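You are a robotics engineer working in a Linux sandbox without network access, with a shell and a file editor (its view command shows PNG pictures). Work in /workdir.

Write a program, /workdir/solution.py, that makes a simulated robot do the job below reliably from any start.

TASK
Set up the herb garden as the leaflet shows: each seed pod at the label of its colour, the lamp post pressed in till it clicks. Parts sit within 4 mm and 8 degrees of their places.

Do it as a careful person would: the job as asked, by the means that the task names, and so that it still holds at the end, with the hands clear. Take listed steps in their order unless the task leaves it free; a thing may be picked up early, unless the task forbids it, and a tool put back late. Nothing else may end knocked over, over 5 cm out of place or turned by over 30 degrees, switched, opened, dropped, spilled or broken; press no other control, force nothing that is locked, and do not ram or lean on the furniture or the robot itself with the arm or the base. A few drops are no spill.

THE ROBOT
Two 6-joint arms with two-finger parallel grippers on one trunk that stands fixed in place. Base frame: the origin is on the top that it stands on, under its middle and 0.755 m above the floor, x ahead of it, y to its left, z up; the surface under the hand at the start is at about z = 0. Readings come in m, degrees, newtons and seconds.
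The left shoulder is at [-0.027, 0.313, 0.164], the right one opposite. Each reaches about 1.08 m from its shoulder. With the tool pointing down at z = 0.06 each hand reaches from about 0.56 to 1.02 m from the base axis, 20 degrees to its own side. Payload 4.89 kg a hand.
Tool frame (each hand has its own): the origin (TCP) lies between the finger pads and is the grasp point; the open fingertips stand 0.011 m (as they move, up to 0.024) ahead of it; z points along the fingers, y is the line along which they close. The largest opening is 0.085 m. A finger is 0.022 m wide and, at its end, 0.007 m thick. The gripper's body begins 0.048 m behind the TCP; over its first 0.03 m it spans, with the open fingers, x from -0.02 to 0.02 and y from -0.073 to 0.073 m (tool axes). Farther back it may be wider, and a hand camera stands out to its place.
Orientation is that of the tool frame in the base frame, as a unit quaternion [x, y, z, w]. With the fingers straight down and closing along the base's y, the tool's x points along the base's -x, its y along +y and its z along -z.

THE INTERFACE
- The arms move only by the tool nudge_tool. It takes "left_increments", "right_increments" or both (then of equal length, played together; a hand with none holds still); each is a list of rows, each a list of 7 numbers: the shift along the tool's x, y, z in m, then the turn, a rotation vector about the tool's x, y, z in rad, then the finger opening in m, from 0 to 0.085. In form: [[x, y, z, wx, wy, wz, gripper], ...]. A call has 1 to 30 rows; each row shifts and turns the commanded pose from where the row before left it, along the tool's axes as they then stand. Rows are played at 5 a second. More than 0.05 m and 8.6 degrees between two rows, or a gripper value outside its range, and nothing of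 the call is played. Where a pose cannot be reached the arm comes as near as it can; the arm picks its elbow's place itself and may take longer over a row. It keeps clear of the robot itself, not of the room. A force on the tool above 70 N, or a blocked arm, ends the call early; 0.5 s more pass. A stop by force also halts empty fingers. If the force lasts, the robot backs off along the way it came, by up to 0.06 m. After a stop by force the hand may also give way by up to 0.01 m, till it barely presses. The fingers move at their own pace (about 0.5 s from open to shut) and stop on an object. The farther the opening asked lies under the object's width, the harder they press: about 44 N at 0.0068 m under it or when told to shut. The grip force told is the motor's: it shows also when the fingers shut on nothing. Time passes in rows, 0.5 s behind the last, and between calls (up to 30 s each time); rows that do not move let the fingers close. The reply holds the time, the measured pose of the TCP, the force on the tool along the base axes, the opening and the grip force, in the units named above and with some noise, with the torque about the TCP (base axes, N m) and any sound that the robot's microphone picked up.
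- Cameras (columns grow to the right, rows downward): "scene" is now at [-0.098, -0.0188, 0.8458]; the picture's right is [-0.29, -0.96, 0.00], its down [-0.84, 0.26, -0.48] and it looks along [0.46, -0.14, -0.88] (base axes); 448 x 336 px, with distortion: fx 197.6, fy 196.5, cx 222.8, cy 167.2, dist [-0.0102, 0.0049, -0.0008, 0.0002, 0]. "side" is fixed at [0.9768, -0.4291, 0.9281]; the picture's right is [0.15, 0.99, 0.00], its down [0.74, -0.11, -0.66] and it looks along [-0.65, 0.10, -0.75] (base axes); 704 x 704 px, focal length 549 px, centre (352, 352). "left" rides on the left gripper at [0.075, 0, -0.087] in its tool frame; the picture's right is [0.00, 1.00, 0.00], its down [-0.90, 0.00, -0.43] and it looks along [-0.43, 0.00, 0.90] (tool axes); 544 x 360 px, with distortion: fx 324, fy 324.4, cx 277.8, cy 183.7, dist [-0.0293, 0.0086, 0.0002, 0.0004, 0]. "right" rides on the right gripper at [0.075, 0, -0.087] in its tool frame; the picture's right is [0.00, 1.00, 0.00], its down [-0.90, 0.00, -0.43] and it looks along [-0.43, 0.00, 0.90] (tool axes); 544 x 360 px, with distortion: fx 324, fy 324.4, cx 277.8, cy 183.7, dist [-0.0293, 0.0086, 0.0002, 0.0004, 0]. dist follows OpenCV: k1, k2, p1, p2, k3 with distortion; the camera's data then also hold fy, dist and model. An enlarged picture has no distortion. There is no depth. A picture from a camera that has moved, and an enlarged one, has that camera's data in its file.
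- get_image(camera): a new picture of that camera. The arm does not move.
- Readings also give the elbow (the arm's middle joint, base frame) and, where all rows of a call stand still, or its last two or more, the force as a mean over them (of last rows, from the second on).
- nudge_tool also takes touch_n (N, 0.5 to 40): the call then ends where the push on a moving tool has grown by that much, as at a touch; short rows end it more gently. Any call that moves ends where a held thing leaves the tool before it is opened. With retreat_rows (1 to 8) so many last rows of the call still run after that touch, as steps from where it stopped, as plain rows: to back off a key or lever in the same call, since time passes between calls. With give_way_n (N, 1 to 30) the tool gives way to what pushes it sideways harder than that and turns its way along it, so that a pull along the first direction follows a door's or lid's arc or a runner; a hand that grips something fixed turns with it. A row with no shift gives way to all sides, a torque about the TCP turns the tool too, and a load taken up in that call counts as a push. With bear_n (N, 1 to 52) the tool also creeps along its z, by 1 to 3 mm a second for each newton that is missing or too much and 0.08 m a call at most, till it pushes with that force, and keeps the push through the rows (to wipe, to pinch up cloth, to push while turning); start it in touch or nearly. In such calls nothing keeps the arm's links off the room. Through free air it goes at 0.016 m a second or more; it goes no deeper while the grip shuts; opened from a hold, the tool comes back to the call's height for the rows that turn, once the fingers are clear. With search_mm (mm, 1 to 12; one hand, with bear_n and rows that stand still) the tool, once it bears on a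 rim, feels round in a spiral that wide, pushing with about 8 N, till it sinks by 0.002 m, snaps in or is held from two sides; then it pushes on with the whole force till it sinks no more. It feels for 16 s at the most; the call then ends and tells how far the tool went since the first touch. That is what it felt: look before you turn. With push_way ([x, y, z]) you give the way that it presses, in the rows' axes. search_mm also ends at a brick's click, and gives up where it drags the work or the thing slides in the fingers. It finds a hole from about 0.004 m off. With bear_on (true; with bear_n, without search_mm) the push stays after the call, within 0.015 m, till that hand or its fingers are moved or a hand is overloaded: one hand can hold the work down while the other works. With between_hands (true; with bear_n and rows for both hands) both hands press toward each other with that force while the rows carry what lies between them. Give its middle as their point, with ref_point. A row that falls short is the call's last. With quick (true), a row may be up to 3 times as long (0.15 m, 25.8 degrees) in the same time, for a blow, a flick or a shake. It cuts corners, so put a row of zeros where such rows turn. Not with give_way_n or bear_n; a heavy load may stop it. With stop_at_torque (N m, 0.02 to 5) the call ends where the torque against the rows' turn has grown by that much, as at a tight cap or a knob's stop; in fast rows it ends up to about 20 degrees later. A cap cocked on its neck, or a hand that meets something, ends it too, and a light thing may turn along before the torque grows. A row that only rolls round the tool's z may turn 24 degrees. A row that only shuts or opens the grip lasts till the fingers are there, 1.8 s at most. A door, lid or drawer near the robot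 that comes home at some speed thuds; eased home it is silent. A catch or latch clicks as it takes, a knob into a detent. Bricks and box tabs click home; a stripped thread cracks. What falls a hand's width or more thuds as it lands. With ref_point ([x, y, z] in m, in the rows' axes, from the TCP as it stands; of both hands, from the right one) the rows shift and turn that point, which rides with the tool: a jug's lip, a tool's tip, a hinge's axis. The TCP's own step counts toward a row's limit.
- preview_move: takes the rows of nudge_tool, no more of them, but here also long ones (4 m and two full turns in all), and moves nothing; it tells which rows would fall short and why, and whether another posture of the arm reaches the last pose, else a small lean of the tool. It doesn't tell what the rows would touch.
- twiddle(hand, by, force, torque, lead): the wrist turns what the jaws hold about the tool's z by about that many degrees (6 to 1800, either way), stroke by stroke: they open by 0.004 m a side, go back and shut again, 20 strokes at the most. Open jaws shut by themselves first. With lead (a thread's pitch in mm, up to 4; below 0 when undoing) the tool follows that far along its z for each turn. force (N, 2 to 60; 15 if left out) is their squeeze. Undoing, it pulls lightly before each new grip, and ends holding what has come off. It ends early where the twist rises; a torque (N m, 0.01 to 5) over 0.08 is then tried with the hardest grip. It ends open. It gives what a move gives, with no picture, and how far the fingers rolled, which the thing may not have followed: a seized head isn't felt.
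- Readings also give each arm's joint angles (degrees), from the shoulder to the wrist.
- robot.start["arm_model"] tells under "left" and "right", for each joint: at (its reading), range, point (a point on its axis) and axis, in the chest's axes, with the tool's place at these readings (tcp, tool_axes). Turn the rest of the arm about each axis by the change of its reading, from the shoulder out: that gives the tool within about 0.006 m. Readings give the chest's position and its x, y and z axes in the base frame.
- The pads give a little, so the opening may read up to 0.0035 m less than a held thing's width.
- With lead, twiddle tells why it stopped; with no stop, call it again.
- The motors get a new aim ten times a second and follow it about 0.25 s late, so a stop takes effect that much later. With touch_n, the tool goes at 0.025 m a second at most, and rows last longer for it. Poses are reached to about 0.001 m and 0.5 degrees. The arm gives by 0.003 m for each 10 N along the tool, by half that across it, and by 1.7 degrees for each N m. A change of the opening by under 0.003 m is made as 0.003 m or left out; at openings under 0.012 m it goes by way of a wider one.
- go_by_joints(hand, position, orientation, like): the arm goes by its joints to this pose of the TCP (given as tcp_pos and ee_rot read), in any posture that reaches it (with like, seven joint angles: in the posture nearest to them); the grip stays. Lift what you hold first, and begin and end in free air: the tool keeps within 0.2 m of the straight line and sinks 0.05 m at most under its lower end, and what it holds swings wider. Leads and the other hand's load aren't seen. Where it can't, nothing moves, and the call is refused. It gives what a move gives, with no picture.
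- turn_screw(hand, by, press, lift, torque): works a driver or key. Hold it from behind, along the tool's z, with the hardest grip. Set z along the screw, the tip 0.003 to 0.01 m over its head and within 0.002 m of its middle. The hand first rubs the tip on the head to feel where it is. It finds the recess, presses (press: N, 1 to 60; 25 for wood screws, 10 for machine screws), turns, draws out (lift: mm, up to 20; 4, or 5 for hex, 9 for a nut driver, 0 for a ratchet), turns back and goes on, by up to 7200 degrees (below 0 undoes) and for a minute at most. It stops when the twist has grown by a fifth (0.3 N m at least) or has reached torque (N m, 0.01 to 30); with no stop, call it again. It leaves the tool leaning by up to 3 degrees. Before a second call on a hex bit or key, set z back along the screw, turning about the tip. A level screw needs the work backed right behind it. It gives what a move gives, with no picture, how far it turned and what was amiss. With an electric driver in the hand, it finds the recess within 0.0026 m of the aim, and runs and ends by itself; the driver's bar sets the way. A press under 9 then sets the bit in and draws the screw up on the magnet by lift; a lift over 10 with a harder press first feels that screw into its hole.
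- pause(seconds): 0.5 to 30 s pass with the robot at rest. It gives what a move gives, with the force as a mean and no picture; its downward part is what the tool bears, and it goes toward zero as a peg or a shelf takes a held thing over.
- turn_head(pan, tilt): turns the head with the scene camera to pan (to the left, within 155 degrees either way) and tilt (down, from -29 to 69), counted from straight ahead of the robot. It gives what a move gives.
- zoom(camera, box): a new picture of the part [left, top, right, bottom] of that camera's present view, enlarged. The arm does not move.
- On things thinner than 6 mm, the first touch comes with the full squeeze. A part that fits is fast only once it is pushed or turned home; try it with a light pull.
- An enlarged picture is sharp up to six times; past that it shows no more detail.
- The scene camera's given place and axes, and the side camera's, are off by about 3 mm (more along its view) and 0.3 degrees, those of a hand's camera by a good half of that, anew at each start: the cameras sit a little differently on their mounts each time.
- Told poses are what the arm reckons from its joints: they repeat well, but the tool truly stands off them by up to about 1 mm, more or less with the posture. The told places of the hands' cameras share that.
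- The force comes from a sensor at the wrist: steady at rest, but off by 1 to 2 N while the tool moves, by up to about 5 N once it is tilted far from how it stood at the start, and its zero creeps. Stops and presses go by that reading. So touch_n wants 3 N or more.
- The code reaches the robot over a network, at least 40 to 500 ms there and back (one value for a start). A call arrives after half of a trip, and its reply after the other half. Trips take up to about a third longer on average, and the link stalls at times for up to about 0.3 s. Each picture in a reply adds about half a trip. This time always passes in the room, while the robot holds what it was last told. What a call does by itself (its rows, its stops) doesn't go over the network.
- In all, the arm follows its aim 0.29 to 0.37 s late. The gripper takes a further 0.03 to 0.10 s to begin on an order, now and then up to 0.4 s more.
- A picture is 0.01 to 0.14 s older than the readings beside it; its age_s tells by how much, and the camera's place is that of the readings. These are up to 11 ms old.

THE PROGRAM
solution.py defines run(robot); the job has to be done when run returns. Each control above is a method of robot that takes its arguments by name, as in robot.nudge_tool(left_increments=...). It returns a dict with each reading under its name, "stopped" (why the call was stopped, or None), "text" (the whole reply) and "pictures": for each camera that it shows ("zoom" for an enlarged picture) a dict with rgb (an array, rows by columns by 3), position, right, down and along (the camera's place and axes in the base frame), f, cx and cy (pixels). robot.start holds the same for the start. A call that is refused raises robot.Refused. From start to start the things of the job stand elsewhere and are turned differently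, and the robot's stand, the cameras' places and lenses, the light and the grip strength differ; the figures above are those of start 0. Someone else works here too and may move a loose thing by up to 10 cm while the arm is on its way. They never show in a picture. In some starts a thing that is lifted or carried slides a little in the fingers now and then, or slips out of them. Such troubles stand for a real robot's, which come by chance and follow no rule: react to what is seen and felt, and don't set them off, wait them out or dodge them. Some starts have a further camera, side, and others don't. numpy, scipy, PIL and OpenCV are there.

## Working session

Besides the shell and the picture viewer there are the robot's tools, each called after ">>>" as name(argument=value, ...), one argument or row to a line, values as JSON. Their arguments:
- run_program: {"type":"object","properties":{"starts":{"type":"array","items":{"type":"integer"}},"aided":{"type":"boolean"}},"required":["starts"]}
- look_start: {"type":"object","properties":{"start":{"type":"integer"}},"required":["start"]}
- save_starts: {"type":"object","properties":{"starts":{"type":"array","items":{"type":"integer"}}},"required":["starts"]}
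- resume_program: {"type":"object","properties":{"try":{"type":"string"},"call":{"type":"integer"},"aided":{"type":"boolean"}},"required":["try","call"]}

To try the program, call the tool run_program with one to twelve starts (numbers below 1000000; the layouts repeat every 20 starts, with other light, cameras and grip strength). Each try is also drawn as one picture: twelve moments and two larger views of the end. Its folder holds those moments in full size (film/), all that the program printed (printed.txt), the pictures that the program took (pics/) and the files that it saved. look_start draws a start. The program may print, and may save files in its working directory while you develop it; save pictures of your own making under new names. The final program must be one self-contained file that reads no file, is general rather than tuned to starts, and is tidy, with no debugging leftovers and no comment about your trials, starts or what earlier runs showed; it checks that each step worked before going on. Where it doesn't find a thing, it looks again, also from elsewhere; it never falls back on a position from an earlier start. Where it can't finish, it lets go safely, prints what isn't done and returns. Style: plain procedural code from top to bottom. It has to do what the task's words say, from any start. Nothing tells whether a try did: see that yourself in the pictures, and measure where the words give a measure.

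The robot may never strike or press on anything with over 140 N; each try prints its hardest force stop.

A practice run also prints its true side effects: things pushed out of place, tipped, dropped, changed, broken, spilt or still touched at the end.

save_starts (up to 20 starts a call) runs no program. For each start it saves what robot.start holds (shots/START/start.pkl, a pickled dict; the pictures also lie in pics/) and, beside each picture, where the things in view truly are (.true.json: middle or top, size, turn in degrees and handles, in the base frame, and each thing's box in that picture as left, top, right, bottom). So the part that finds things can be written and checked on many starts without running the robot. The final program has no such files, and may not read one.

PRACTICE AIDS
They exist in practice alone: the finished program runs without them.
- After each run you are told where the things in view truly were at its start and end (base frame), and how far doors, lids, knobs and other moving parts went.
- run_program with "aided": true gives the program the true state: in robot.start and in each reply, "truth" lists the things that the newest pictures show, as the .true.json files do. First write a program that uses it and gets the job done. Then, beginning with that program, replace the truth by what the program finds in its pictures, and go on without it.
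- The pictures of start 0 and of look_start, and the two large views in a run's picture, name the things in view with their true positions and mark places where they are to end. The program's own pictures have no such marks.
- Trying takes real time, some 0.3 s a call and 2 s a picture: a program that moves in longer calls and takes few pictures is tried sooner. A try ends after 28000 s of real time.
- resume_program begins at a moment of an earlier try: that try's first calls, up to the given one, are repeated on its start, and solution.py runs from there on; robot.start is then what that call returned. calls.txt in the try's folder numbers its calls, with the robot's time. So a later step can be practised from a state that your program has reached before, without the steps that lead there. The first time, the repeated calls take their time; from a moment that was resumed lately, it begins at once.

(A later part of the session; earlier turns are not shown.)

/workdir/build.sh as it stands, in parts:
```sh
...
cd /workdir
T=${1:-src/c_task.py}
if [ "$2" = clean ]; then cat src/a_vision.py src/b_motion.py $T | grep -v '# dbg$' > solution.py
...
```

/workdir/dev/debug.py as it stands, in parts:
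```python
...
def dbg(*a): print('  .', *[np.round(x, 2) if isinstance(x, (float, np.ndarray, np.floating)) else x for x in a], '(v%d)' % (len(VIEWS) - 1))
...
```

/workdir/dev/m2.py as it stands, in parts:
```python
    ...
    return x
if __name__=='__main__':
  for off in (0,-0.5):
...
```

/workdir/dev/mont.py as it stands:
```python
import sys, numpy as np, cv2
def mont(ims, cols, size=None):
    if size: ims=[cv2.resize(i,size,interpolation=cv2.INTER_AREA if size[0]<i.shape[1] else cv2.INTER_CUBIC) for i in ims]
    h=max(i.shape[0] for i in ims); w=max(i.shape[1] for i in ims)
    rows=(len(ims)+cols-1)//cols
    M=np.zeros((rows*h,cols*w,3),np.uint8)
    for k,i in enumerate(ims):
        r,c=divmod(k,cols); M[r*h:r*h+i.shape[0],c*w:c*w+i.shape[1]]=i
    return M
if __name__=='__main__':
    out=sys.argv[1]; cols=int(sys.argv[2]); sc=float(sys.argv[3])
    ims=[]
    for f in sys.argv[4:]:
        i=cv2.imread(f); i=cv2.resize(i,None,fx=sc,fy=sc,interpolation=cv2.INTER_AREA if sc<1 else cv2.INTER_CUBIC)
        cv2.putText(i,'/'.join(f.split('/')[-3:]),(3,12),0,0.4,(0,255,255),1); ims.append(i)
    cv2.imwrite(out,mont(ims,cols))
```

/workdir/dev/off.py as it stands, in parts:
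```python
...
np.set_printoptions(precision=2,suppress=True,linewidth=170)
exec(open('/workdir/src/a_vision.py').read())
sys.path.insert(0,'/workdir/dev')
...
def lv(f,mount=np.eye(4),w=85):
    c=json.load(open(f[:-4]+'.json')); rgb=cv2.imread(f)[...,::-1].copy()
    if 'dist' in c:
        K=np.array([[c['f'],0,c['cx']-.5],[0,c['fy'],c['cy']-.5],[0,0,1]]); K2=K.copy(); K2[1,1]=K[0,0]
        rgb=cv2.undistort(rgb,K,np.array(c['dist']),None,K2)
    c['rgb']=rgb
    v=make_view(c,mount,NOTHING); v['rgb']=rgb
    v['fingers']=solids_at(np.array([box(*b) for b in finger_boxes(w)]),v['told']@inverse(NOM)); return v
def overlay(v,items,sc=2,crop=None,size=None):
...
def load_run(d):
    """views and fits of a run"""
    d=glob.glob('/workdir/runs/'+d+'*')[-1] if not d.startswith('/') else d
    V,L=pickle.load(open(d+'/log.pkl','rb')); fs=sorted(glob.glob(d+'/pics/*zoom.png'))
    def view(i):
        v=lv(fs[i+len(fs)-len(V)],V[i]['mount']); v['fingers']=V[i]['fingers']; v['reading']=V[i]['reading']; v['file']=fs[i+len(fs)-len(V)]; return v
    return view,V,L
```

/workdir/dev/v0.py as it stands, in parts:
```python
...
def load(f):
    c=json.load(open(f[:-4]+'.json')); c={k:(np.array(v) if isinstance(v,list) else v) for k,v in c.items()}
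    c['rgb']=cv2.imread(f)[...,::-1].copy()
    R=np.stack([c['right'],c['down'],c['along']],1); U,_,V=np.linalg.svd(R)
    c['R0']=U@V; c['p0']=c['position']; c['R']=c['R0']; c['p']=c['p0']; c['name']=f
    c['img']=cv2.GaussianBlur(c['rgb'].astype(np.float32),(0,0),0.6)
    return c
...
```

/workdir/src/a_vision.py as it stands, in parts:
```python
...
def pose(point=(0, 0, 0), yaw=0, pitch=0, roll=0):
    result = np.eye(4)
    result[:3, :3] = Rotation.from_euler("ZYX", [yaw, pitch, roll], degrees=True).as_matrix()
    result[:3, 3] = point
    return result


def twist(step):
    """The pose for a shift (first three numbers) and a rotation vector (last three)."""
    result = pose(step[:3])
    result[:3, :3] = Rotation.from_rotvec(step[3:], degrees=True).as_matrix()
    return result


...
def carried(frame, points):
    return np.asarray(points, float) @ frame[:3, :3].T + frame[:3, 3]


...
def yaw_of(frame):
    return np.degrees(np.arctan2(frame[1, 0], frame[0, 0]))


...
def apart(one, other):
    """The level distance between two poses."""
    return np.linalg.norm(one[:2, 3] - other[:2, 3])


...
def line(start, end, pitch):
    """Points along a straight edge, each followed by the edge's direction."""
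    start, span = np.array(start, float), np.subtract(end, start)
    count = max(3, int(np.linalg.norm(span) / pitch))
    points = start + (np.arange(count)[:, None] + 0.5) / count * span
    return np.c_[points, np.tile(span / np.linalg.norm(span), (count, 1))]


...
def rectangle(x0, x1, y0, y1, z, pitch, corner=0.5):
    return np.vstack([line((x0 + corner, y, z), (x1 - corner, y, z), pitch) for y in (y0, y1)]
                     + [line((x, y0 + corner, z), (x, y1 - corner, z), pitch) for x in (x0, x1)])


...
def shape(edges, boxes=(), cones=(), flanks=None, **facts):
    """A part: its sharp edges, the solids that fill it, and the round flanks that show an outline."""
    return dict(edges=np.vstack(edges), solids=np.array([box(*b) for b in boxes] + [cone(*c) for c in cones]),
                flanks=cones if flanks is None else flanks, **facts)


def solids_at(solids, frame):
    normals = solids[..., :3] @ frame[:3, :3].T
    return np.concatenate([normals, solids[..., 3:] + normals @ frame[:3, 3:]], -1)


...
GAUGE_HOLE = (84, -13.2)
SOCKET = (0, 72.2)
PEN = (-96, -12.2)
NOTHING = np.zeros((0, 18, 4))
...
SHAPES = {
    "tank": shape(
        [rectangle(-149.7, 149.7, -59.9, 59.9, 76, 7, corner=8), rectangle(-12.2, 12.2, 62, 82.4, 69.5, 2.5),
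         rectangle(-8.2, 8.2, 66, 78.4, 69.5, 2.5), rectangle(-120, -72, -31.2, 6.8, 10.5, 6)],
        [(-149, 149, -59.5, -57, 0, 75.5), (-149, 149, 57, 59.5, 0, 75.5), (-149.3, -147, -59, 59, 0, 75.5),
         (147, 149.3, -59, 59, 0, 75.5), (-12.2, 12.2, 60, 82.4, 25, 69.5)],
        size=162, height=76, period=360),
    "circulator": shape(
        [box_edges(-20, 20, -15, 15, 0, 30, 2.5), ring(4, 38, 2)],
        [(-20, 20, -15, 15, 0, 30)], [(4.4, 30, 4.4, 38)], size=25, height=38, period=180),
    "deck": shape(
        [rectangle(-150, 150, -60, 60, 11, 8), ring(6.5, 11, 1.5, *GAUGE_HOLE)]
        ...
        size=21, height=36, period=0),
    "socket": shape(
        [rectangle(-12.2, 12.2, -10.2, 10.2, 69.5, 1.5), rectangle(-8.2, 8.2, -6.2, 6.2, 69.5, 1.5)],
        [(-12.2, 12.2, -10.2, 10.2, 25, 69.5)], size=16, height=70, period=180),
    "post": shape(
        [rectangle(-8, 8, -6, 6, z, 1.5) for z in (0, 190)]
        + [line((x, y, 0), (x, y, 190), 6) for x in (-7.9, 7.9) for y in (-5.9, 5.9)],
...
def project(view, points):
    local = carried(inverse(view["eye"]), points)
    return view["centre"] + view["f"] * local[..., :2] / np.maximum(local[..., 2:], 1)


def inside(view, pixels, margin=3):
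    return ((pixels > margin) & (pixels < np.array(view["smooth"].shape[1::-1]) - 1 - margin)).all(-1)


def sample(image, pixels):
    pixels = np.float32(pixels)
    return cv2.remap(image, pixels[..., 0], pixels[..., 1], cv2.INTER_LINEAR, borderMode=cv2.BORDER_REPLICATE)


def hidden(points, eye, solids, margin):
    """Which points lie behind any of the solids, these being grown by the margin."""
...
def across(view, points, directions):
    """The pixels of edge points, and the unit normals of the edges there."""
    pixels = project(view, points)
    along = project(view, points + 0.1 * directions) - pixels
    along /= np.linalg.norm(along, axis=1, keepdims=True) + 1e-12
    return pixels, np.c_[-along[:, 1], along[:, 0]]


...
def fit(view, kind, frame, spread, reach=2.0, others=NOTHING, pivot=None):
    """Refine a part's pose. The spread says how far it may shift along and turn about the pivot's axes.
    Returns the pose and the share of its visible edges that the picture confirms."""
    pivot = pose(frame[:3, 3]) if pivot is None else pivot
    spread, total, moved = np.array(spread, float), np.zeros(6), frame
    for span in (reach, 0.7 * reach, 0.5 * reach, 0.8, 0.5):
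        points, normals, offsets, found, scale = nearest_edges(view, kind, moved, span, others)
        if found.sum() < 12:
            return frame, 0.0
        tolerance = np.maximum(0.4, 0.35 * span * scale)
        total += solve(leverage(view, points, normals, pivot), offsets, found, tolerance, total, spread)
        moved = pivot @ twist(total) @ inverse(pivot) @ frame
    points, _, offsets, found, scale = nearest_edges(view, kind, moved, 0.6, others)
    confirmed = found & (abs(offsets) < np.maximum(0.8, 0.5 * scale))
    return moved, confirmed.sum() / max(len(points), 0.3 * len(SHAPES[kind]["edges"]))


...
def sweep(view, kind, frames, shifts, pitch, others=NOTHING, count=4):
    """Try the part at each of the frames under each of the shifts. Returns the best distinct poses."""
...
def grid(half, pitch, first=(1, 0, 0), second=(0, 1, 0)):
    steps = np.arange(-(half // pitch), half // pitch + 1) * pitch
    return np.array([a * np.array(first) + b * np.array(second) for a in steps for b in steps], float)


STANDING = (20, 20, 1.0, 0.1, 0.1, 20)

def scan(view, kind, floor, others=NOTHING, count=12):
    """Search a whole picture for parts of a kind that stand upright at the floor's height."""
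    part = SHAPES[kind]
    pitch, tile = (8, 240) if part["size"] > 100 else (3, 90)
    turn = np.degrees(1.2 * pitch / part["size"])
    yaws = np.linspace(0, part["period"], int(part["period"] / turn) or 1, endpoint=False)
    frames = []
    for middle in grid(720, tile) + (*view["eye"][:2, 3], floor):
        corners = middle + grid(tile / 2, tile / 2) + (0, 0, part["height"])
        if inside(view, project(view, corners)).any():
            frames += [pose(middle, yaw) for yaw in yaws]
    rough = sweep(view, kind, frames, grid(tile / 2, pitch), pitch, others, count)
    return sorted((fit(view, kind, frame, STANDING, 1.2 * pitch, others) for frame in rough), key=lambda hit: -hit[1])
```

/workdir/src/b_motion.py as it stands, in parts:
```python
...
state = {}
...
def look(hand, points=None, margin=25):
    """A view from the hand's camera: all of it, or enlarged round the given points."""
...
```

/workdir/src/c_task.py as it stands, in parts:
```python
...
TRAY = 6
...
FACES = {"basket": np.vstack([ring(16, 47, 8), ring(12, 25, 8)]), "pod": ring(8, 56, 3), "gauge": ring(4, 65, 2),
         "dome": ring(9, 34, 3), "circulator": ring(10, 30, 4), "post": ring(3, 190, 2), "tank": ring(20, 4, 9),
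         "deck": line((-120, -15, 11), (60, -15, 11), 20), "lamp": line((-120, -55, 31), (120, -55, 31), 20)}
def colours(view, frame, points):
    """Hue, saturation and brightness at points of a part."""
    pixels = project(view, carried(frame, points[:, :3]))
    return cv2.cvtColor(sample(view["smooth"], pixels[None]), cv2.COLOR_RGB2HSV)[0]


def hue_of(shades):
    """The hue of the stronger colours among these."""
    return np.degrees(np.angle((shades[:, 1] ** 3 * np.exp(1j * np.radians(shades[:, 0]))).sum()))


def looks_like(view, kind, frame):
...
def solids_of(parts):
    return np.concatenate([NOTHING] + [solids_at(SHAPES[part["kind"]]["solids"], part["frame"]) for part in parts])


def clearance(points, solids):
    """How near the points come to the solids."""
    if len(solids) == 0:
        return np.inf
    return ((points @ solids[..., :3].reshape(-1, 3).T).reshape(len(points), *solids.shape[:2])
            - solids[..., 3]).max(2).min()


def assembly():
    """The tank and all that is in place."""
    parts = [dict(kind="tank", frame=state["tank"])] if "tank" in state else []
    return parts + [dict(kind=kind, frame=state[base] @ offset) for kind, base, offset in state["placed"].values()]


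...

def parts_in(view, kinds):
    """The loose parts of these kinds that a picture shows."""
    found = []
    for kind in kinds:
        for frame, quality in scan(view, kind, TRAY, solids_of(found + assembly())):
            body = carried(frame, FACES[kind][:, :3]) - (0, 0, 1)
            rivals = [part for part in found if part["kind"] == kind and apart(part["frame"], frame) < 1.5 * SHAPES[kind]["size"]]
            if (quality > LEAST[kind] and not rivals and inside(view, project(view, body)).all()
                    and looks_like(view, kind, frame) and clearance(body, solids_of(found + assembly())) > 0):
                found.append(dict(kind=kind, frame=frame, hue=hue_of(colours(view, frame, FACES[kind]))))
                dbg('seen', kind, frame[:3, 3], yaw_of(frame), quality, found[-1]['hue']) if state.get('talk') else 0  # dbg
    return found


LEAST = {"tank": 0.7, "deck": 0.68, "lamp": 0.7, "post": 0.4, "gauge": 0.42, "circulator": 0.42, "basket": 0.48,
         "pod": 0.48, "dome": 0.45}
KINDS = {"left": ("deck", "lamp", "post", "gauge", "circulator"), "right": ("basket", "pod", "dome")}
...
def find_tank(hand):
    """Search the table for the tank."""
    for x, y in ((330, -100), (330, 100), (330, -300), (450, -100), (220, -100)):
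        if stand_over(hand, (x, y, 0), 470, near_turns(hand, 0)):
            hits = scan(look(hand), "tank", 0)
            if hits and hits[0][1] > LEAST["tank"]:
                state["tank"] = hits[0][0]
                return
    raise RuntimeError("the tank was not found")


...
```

View /workdir/tmp/a.png

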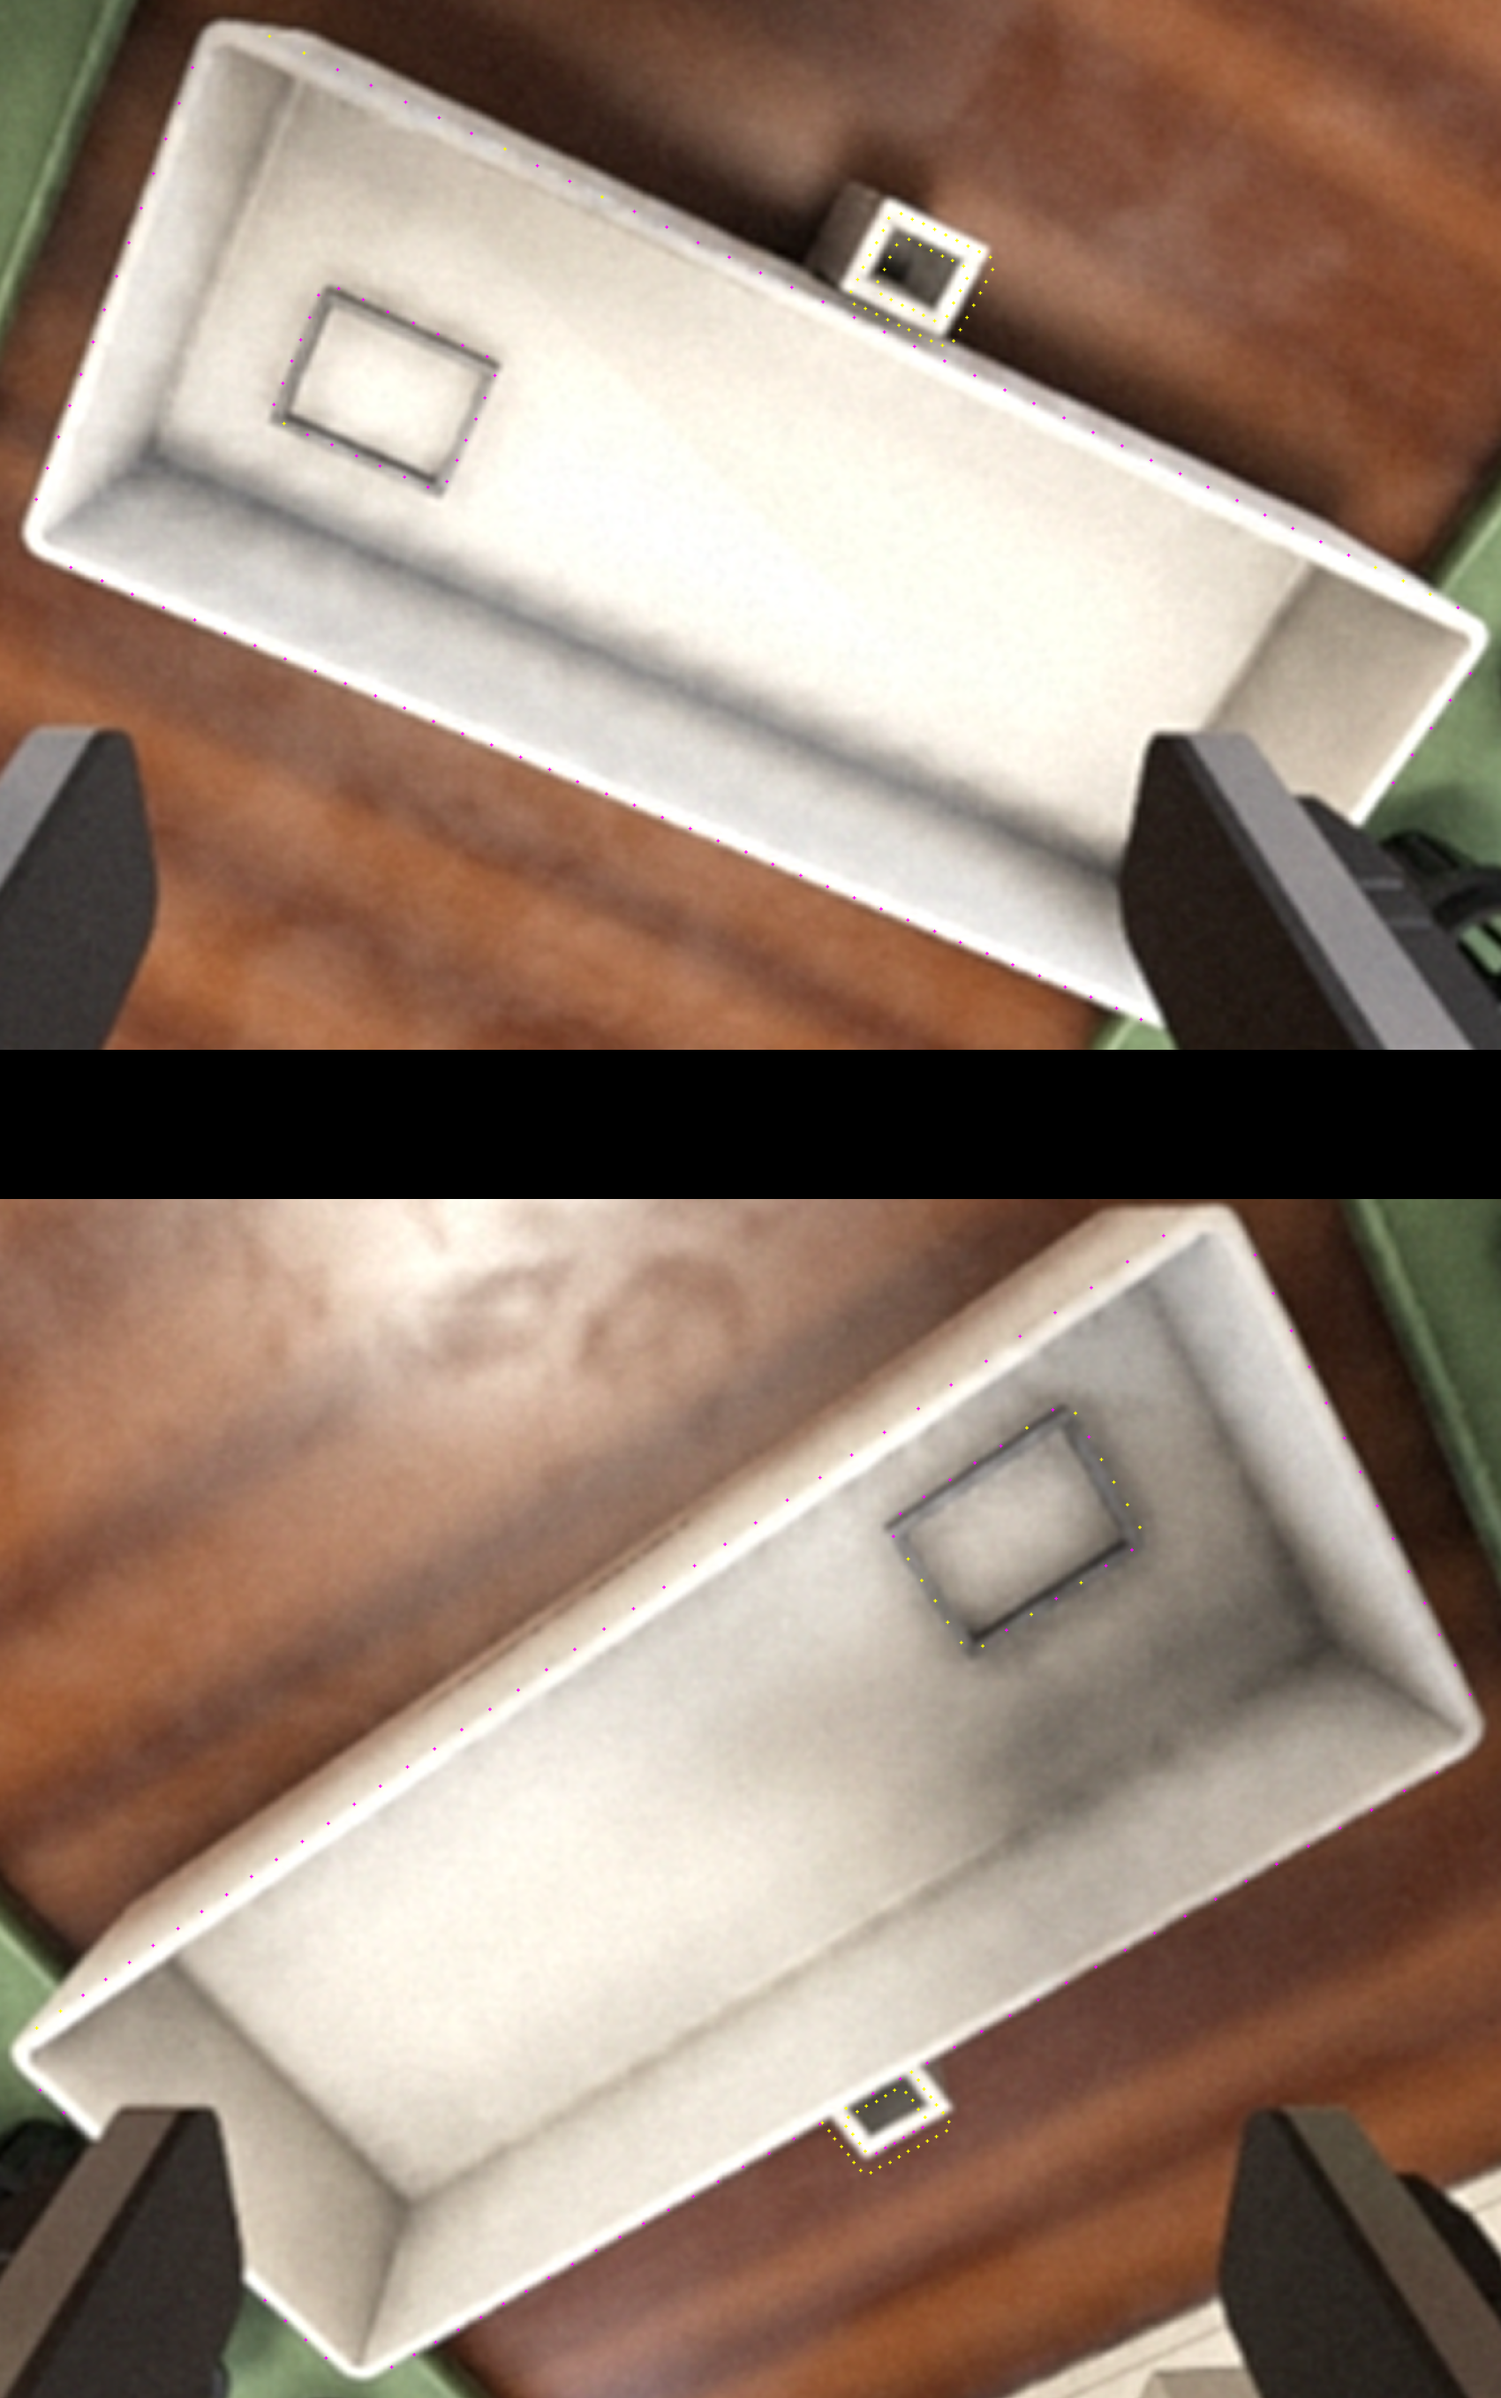

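```bash
cd /workdir/dev && cat > t6.py <<'EOF'
from off import *
from scipy.optimize import minimize
cal=np.load('/workdir/tmp/cal0.npy')
view,V,L=load_run('008_start0'); vs=[]
for i in (0,1,2,3,4,5,6):
    v=view(i); v['eye']=v['told']@twist(cal[0]); vs.append(v)
for n in (40,42,44,47,49,52): vs.append(lv(f'/workdir/runs/005_start0/pics/{n:03d}_left.png',twist(cal[0])))
T=pose((322.42,-156.8,0),-88.35)
def score(E):
    s=0;c=0
    for v in vs:
        P=carried(T,E[:,:3]); u,n=across(v,P,E[:,3:]@T[:3,:3].T); k=inside(v,u)&~hidden(P,v['eye'][:3,3],np.concatenate([v['fingers'],solids_at(SHAPES['tank']['solids'][:4],T)]),-0.3)
        if k.sum()<3: continue
        t=sample(v['tensor'],u[k][None])[0]; n=n[k]
        p=np.sqrt(np.maximum(t[:,0]*(n[:,0]**2-n[:,1]**2)+t[:,1]*2*n[:,0]*n[:,1],0)); s+=(p/(p+40)).sum(); c+=k.sum()
    return s/c
def rect(cx,cy,hx,hy,z): return np.vstack([line((cx-hx+1,cy+s*hy,z),(cx+hx-1,cy+s*hy,z),(2*hx-2)/12.5) for s in(1,-1)]+[line((cx+s*hx,cy-hy+1,z),(cx+s*hx,cy+hy-1,z),(2*hy-2)/10.5) for s in(1,-1)])
def opt(name,x0):
    best=None
    for dz in (-6,-3,0,3):
        x=np.array(x0,float); x[4]+=dz
        r=minimize(lambda p:-score(rect(*p)),x,method='Nelder-Mead',options=dict(initial_simplex=np.vstack([x,x+np.eye(5)*0.7]),xatol=.02,fatol=1e-4))
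        if best is None or r.fun<best.fun: best=r
    print(name,best.x,-best.fun)
opt('sock in',(0,72.2,8.2,6.2,64)); opt('sock out',(0,72.2,12.2,10.2,64)); opt('rim',(0,0,149.8,59.9,76)); opt('rim in',(0,0,146,56,76)); opt('pen out',(-96,-12.2,24,19,10.5));opt('pen in',(-96,-12.2,21,16,10.5))
EOF
python3 t6.py
```

```text
sock in [-0.28 73.63  7.99  5.97 60.67] 0.6449122768191051
sock out [-0.28 71.78 12.53 12.58 60.51] 0.6282895338526171
rim [ -0.65   0.99 149.73  59.18  74.99] 0.6547657130369071
rim in [ -1.77   0.56 149.33  59.75  72.44] 0.638085786106033
pen out [-95.26 -11.95  24.42  19.47  10.29] 0.4195850644325098
pen in [-95.29 -11.93  19.9   14.97  10.03] 0.43310187369084446
```

```bash
cd /workdir/dev && python3 - <<'EOF'
s=open('t6.py').read(); s=s[:s.index("opt('sock in'")]
exec(s)
for z in (76,0):
  for name,f in (('y+',lambda d:line((-130,d,z),(130,d,z),6)),('y-',lambda d:line((-130,-d,z),(130,-d,z),6)),('x-',lambda d:line((-90-d,-45,z),(-90-d,45,z),4)),('x+',lambda d:line((90+d,-45,z),(90+d,45,z),4))):
    D=np.arange(54,62.1,.25); r=[]
    for d in D:
        try: r.append(score(f(d)))
        except ZeroDivisionError: r.append(0)
    r=np.array(r); pk=[(D[i],round(r[i],2)) for i in range(1,len(D)-1) if r[i]>r[i-1] and r[i]>=r[i+1]]; print(z,name,[(float(a),float(b)) for a,b in pk])
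EOF
```

```text
76 y+ [(56.0, 0.27), (60.0, 0.64)]
76 y- [(55.75, 0.28), (60.0, 0.59)]
76 x- [(55.75, 0.22), (60.25, 0.68)]
76 x+ [(55.5, 0.36), (59.5, 0.64)]
0 y+ [(54.5, 0.25), (57.25, 0.15), (59.5, 0.61)]
0 y- [(57.25, 0.3), (59.25, 0.38)]
0 x- [(57.25, 0.24), (59.25, 0.48)]
0 x+ [(57.0, 0.35)]
```

```bash
cd /workdir && python3 - <<'EOF'
s=open('src/a_vision.py').read()
old=s[s.index('    "tank": shape('):s.index('    "circulator": shape(')]
new='''    "tank": shape(
        [rectangle(-149.9, 149.9, -60, 60, 76, 7, corner=8), rectangle(-145.7, 145.7, -55.8, 55.8, 76, 14, corner=4),
         rectangle(-149.3, 149.3, -59.3, 59.3, 0.2, 10, corner=8), rectangle(-8.1, 8.1, 67.8, 80, 60.5, 2.5),
         line((-11, 84.3, 60.5), (11, 84.3, 60.5), 2.5), rectangle(-119.3, -70.7, -31.3, 7.3, 10.2, 8),
         rectangle(-115, -75, -27, 3, 10.2, 8)]
        + [line((x, 62, 60.5), (x, 83, 60.5), 2.5) for x in (-12.3, 12.3)],
        [(-149, 149, -59.5, -56, 0, 75.8), (-149, 149, 56, 59.5, 0, 75.8), (-149.4, -146, -59, 59, 0, 75.8),
         (146, 149.4, -59, 59, 0, 75.8), (-12.2, 12.2, 59, 84.2, 20, 60.5)],
        size=162, height=76, period=360),
'''
s=s.replace(old,new)
old=s[s.index('    "socket": shape('):s.index('    "post": shape(')]
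new='''    "socket": shape(
        [rectangle(-8.2, 8.2, -6.2, 6.2, 60.5, 1.5), line((-11, 10.2, 60.5), (11, 10.2, 60.5), 1.5)]
        + [line((x, -12, 60.5), (x, 9, 60.5), 1.5) for x in (-12.2, 12.2)],
        [(-12.2, 12.2, -14, 10.2, 20, 60.5)], size=16, height=60, period=360),
'''
s=s.replace(old,new)
s=s.replace("SOCKET = (0, 72.2)\nPEN = (-96, -12.2)","SOCKET = (0, 74)\nPEN = (-95, -12)")
s=s.replace("def scan(view, kind, floor, others=NOTHING, count=12):\n    \"\"\"Search a whole picture for parts of a kind that stand upright at the floor's height.\"\"\"",
"def scan(view, kind, floor, count):\n    \"\"\"The likeliest places in a whole picture for parts of a kind that stand upright at the floor's height.\"\"\"")
old=s[s.index("    rough = sweep(view, kind, frames, grid(tile / 2, pitch)"):]
s=s.replace(old,"    return sweep(view, kind, frames, grid(tile / 2, pitch), pitch, count=count)\n")
s=s.replace("""    pitch, tile = (8, 240) if part["size"] > 100 else (3, 90)""","""    pitch, tile = (8, 240) if part["size"] > 100 else (3, 90)""")
s=s.replace("return moved, confirmed.sum() / max(len(points), 0.3 * len(SHAPES[kind][\"edges\"]))","return moved, confirmed.sum() / max(len(points), 0.35 * len(SHAPES[kind][\"edges\"]))")
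open('src/a_vision.py','w').write(s)

s=open('src/c_task.py').read()
old=s[s.index('def parts_in'):s.index('LEAST = {')]
new='''def search(view, kind, floor, known):
    """The parts of a kind that a picture shows, beside the known things, the clearest first."""
    solids, hits, big = solids_of(known), [], SHAPES[kind]["size"] > 100
    for rough in scan(view, kind, floor, 8 if big else 60):
        body = carried(rough, np.vstack([FACES[kind][:, :3] - (0, 0, 2), (0, 0, 2)]))
        if clearance(body, solids) > 0:
            frame, quality = fit(view, kind, rough, STANDING, 9 if big else 3.5)
            if quality > LEAST[kind] - 0.1 and looks_like(view, kind, frame):
                frame, quality = fit(view, kind, frame, STANDING, 1.0, solids)
                hits.append(dict(kind=kind, frame=frame, quality=quality,
                                 hue=hue_of(colours(view, frame, FACES[kind]))))
    found = []
    for hit in sorted(hits, key=lambda entry: -entry["quality"]):
        if hit["quality"] > LEAST[kind] and all(apart(hit["frame"], other["frame"]) > 1.5 * SHAPES[kind]["size"]
                                                for other in found):
            found.append(hit)
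    return found


def parts_in(view, kinds):
    found = []
    for kind in kinds:
        found += search(view, kind, TRAY, found + assembly())[:5 if kind in KINDS["right"] else 1]
    for p in found * bool(state.get('talk')): dbg('seen', p['kind'], p['frame'][:3, 3], yaw_of(p['frame']), p['quality'], p['hue'])  # dbg
    return found


'''
s=s.replace(old,new)
s=s.replace('''            hits = scan(look(hand), "tank", 0)
            if hits and hits[0][1] > LEAST["tank"]:
                state["tank"] = hits[0][0]''','''            hits = search(look(hand), "tank", 0, [])
            if hits:
                state["tank"] = hits[0]["frame"]''')
open('src/c_task.py','w').write(s)

s=open('dev/off.py').read()
s=s.replace("exec(open('/workdir/src/a_vision.py').read())","exec(''.join(open('/workdir/src/'+f).read() for f in ('a_vision.py','b_motion.py','c_task.py')))\ndef dbg(*a): print('  .', *[np.round(x, 2) if isinstance(x, (float, np.ndarray, np.floating)) else x for x in a])")
open('dev/off.py','w').write(s)
EOF
cat > dev/t2.py <<'EOF'
from off import *
def truth(k):
    out=[]; seen=set()
    for f in sorted(glob.glob(f'/workdir/shots/{k%20}/pics/*.true.json')):
        for t in json.load(open(f))['things']:
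            key=(t['name'],tuple(t['centre']))
            if key not in seen: seen.add(key); out.append(t)
    return out
def rep(v,kinds,tr,known):
    found=[]; s=[]; t=time.time()
    for kind in kinds:
        r=search(v,kind,0 if kind=='tank' else 6,found+known); found+=r[:5 if kind in KINDS['right'] else 1]; s.append('|'+kind[:4])
        for p in r[:7]:
            d=min([np.linalg.norm(np.array(t['centre'][:2])*1000-p['frame'][:2,3]) for t in tr if kind in t['name']]+[999])
            s.append('%s%.2f'%('[%.0f]'%d if d<15 else '(%.0f,%.0f)'%tuple(p['frame'][:2,3]),p['quality']))
    print(' '.join(s),'%.0fs'%(time.time()-t)); return found
if __name__=='__main__':
  for k in map(int,sys.argv[1].split(',')):
    tr=truth(k); fs=sorted(glob.glob(f'/workdir/runs/007_start{k}/pics/*zoom.png')); print('== start',k)
    tank=rep(lv(fs[1]),['tank'],tr,[])[:1]; rep(lv(fs[0]),KINDS['left'],tr,tank); rep(lv(fs[2]),KINDS['right'],tr,tank)
    if k==1:
        view,V,L=load_run('008_start0'); tr=truth(0); tank=rep(view(0),['tank'],tr,[])
        for i in(5,6): rep(view(i),KINDS['left'],tr,tank)
EOF
cd dev && (python3 t2.py 1,3,6,17,19 > ../tmp/o1.txt & python3 t2.py 9,10,11,12,15 > ../tmp/o2.txt; wait); cat ../tmp/o1.txt ../tmp/o2.txt
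```

```text
== start 1
|tank [10]0.96 2s
|deck [2]0.82 |lamp (372,88)0.99 |post (498,67)0.66 (528,44)0.44 |gaug [3]0.67 |circ [3]0.70 (553,31)0.60 (710,156)0.46 7s
|bask [0]0.89 [1]0.83 [1]0.80 [2]0.67 [1]0.65 |pod [0]0.92 (502,-465)0.91 (376,-465)0.86 [2]0.78 (312,-465)0.72 |dome [2]0.80 [2]0.73 [1]0.70 [1]0.70 [1]0.67 1s
|tank [12]0.96 2s
|deck [2]0.81 |lamp (376,88)0.99 |post (384,-35)0.64 (511,60)0.58 (369,-33)0.45 |gaug [1]0.59 |circ [2]0.58 (392,-194)0.54 7s
|deck [2]0.97 |lamp (377,87)0.89 |post (388,-91)0.68 (388,-74)0.64 (458,36)0.57 (373,-112)0.57 (436,36)0.53 (500,66)0.50 (371,-22)0.50 |gaug [1]0.77 |circ (393,-196)0.71 [3]0.65 (568,87)0.62 (317,19)0.56 (724,86)0.44 (359,19)0.43 7s
== start 3
|tank [13]0.93 2s
|deck [2]0.85 |lamp (369,105)1.00 |post (497,91)0.67 (514,81)0.49 (367,-2)0.48 (281,147)0.43 (367,-23)0.41 (374,124)0.40 |gaug [2]0.63 |circ [1]0.57 (543,67)0.49 (391,-48)0.48 (696,49)0.47 7s
|bask [3]0.86 [3]0.83 [3]0.73 [2]0.66 |pod (506,-465)0.85 (378,-464)0.81 [3]0.81 [2]0.69 (313,-465)0.68 |dome [1]0.73 [3]0.72 [3]0.68 [4]0.68 [2]0.67 1s
== start 6
|tank [15]0.95 2s
|deck [3]0.80 |lamp (377,88)1.00 |post (503,67)0.65 (514,56)0.47 (533,44)0.44 (520,71)0.43 |gaug [2]0.58 |circ [3]0.66 (556,34)0.52 (390,274)0.46 7s
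|bask [2]0.88 [2]0.85 [2]0.78 [2]0.65 |pod (505,-464)0.88 (377,-465)0.87 [2]0.86 [2]0.73 (313,-465)0.62 |dome [2]0.73 [2]0.67 [2]0.67 [2]0.67 [2]0.65 1s
== start 17
|tank [13]0.91 2s
|deck [3]0.82 |lamp (363,93)1.00 |post (488,68)0.69 (500,57)0.41 (369,116)0.40 |gaug [2]0.54 |circ [3]0.62 8s
|bask [2]0.88 [2]0.85 [2]0.78 [2]0.66 |pod (504,-464)0.88 (351,-454)0.85 [2]0.79 [2]0.74 (313,-464)0.63 |dome [2]0.77 [2]0.73 [2]0.72 [2]0.70 [2]0.69 1s
== start 19
|tank [13]0.93 2s
|deck [4]0.84 |lamp (367,108)1.00 |post (494,90)0.65 (362,-41)0.59 (280,153)0.56 (362,-24)0.52 (509,80)0.47 (458,155)0.46 (309,138)0.46 |gaug [4]0.60 |circ [4]0.59 (729,155)0.50 7s
|bask [2]0.87 [2]0.76 [2]0.75 [1]0.64 |pod (370,-489)0.83 (502,-458)0.83 [2]0.81 (311,-459)0.65 [2]0.65 |dome [1]0.80 [2]0.69 [2]0.65 [2]0.64 [2]0.63 1s
== start 9
|tank [12]0.92 2s
|deck [4]0.81 |lamp (377,84)0.98 |post (503,63)0.62 (516,50)0.48 (542,32)0.41 |gaug [4]0.67 |circ [4]0.62 (717,153)0.45 8s
|bask [2]0.85 [2]0.85 [2]0.71 [1]0.68 |pod (376,-466)0.89 (505,-466)0.85 [2]0.78 (312,-467)0.69 [2]0.68 |dome [3]0.78 [3]0.72 [4]0.69 [3]0.65 [3]0.63 1s
== start 10
|tank [14]0.94 2s
|deck [3]0.81 |lamp (373,88)1.00 |post (498,68)0.67 (515,53)0.46 (529,44)0.41 |gaug [2]0.60 |circ [3]0.65 (548,36)0.46 8s
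|bask [2]0.87 [2]0.79 [2]0.78 |pod (502,-464)0.87 [2]0.78 (374,-464)0.73 [1]0.67 (311,-464)0.58 |dome [2]0.80 [1]0.69 [2]0.68 [2]0.65 [1]0.63 1s
== start 11
|tank [12]0.96 2s
|deck [3]0.84 |lamp (361,99)1.00 |post (486,73)0.61 (503,58)0.52 |gaug [3]0.60 |circ [3]0.72 (713,155)0.48 8s
|bask [1]0.86 [0]0.82 [1]0.71 [2]0.63 |pod (503,-465)0.85 [0]0.82 (356,-491)0.81 [2]0.67 (310,-465)0.60 |dome [1]0.70 [2]0.70 [1]0.69 [2]0.68 [1]0.63 1s
== start 12
|tank [10]0.94 2s
|deck [2]0.81 |lamp (377,86)0.99 |post (504,65)0.64 (541,61)0.40 |gaug [2]0.62 |circ [2]0.61 7s
|bask [1]0.84 [1]0.84 [0]0.76 [1]0.63 |pod (376,-465)0.86 (504,-464)0.85 [1]0.81 [1]0.71 (312,-465)0.59 |dome [1]0.79 [1]0.70 [1]0.69 [2]0.68 [2]0.67 1s
== start 15
|tank [12]0.93 2s
|deck [2]0.85 |lamp (325,85)0.88 |post (450,65)0.56 |gaug [2]0.60 |circ [2]0.76 (649,283)0.53 (247,174)0.44 (315,174)0.43 7s
|bask [1]0.82 [1]0.55 |pod [2]0.72 (453,-464)0.72 (262,-465)0.71 (326,-465)0.57 [0]0.49 |dome [2]0.70 [2]0.70 [1]0.67 [2]0.64 [1]0.60 (516,-228)0.47 1s
```

```bash
cd /workdir/dev && cat > t7.py <<'EOF'
from t2 import *
ims=[]
def crop(v,kind,T,tag):
    u=project(v,carried(T,(0,0,SHAPES[kind]['height']))); im=overlay(v,[(kind,T)],sc=3); u=(u*3).astype(int); im=cv2.copyMakeBorder(im,400,400,400,400,0)[u[1]+325:u[1]+475,u[0]+325:u[0]+475].copy()
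    if im.size==0: return
    sh=colours(v,T,FACES[kind]); cv2.putText(im,tag,(2,12),0,0.4,(255,255,0),1); cv2.putText(im,'%d/%d/%d p%d'%(hue_of(sh),100*np.median(sh[:,1]),np.median(sh[:,2]),np.percentile(sh[:,2],25)),(2,144),0,0.4,(255,255,0),1); ims.append(im)
view,V,L=load_run('008_start0'); tank=search(view(0),'tank',0,[])
vs=[(view(5),tank),(view(6),tank)]
for k in (3,19,15):
    fs=sorted(glob.glob(f'/workdir/runs/007_start{k}/pics/*zoom.png')); vs.append((lv(fs[0]),search(lv(fs[1]),'tank',0,[])))
for v,t in vs:
    kn=t+parts_in(v,['deck','lamp'])
    for kind in('post','circulator'):
        for p in search(v,kind,6,kn)[:5]: crop(v,kind,p['frame'],'%s %.2f'%(kind[:4],p['quality']))
looks_like=lambda *a:True
import off; off.looks_like=looks_like
for k in (15,10):
    v=lv(sorted(glob.glob(f'/workdir/runs/007_start{k}/pics/*zoom.png'))[2])
    for p in search(v,'basket',6,[])[:6]: crop(v,'basket',p['frame'],'%.2f'%p['quality'])
cv2.imwrite('/workdir/tmp/a.png',mont(ims,11))
EOF
python3 t7.py
```

```text
Traceback (most recent call last):
  File "/workdir/dev/t7.py", line 12, in <module>
    kn=t+parts_in(v,['deck','lamp'])
         ~~~~~~~~^^^^^^^^^^^^^^^^^^^
  File "<string>", line 639, in parts_in
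  File "<string>", line 609, in assembly
KeyError: 'placed'
```

View /workdir/tmp/a.png

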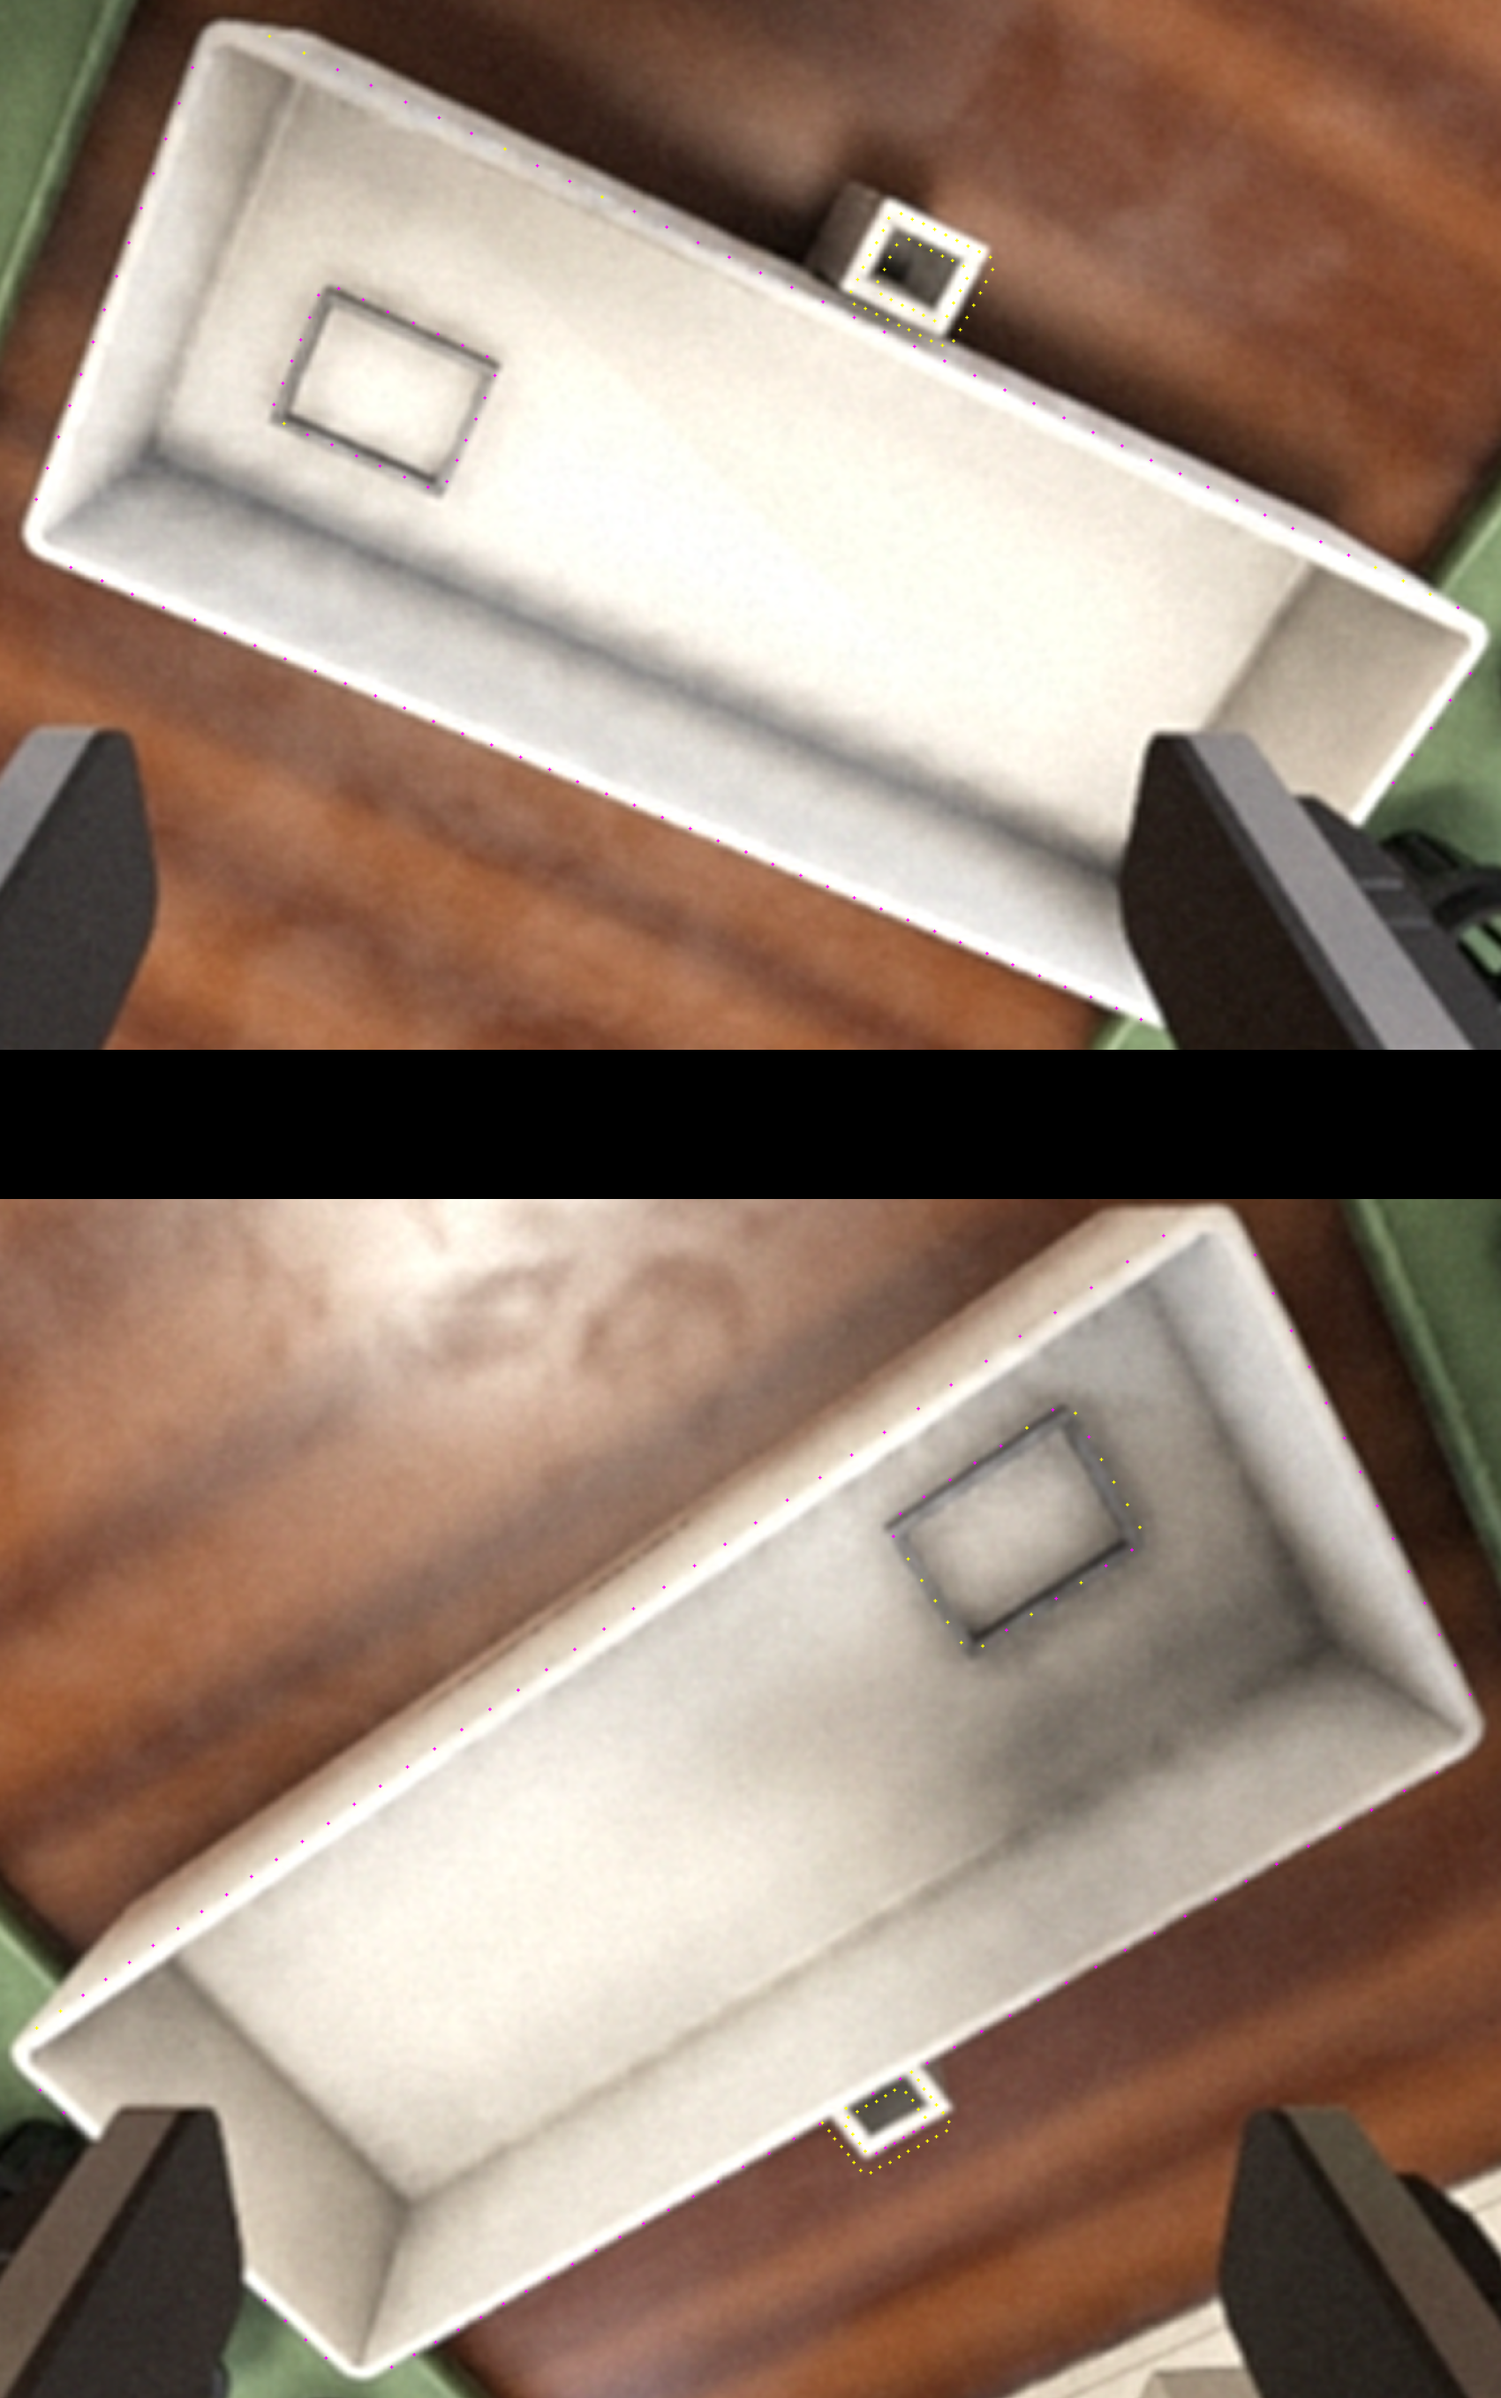

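```bash
cd /workdir/dev && cat >> off.py <<'EOF'
import os
if os.path.exists('/workdir/tmp/a.png'): os.remove('/workdir/tmp/a.png')
state.update(placed={})
EOF
python3 t7.py
```

```text
(no output)
```

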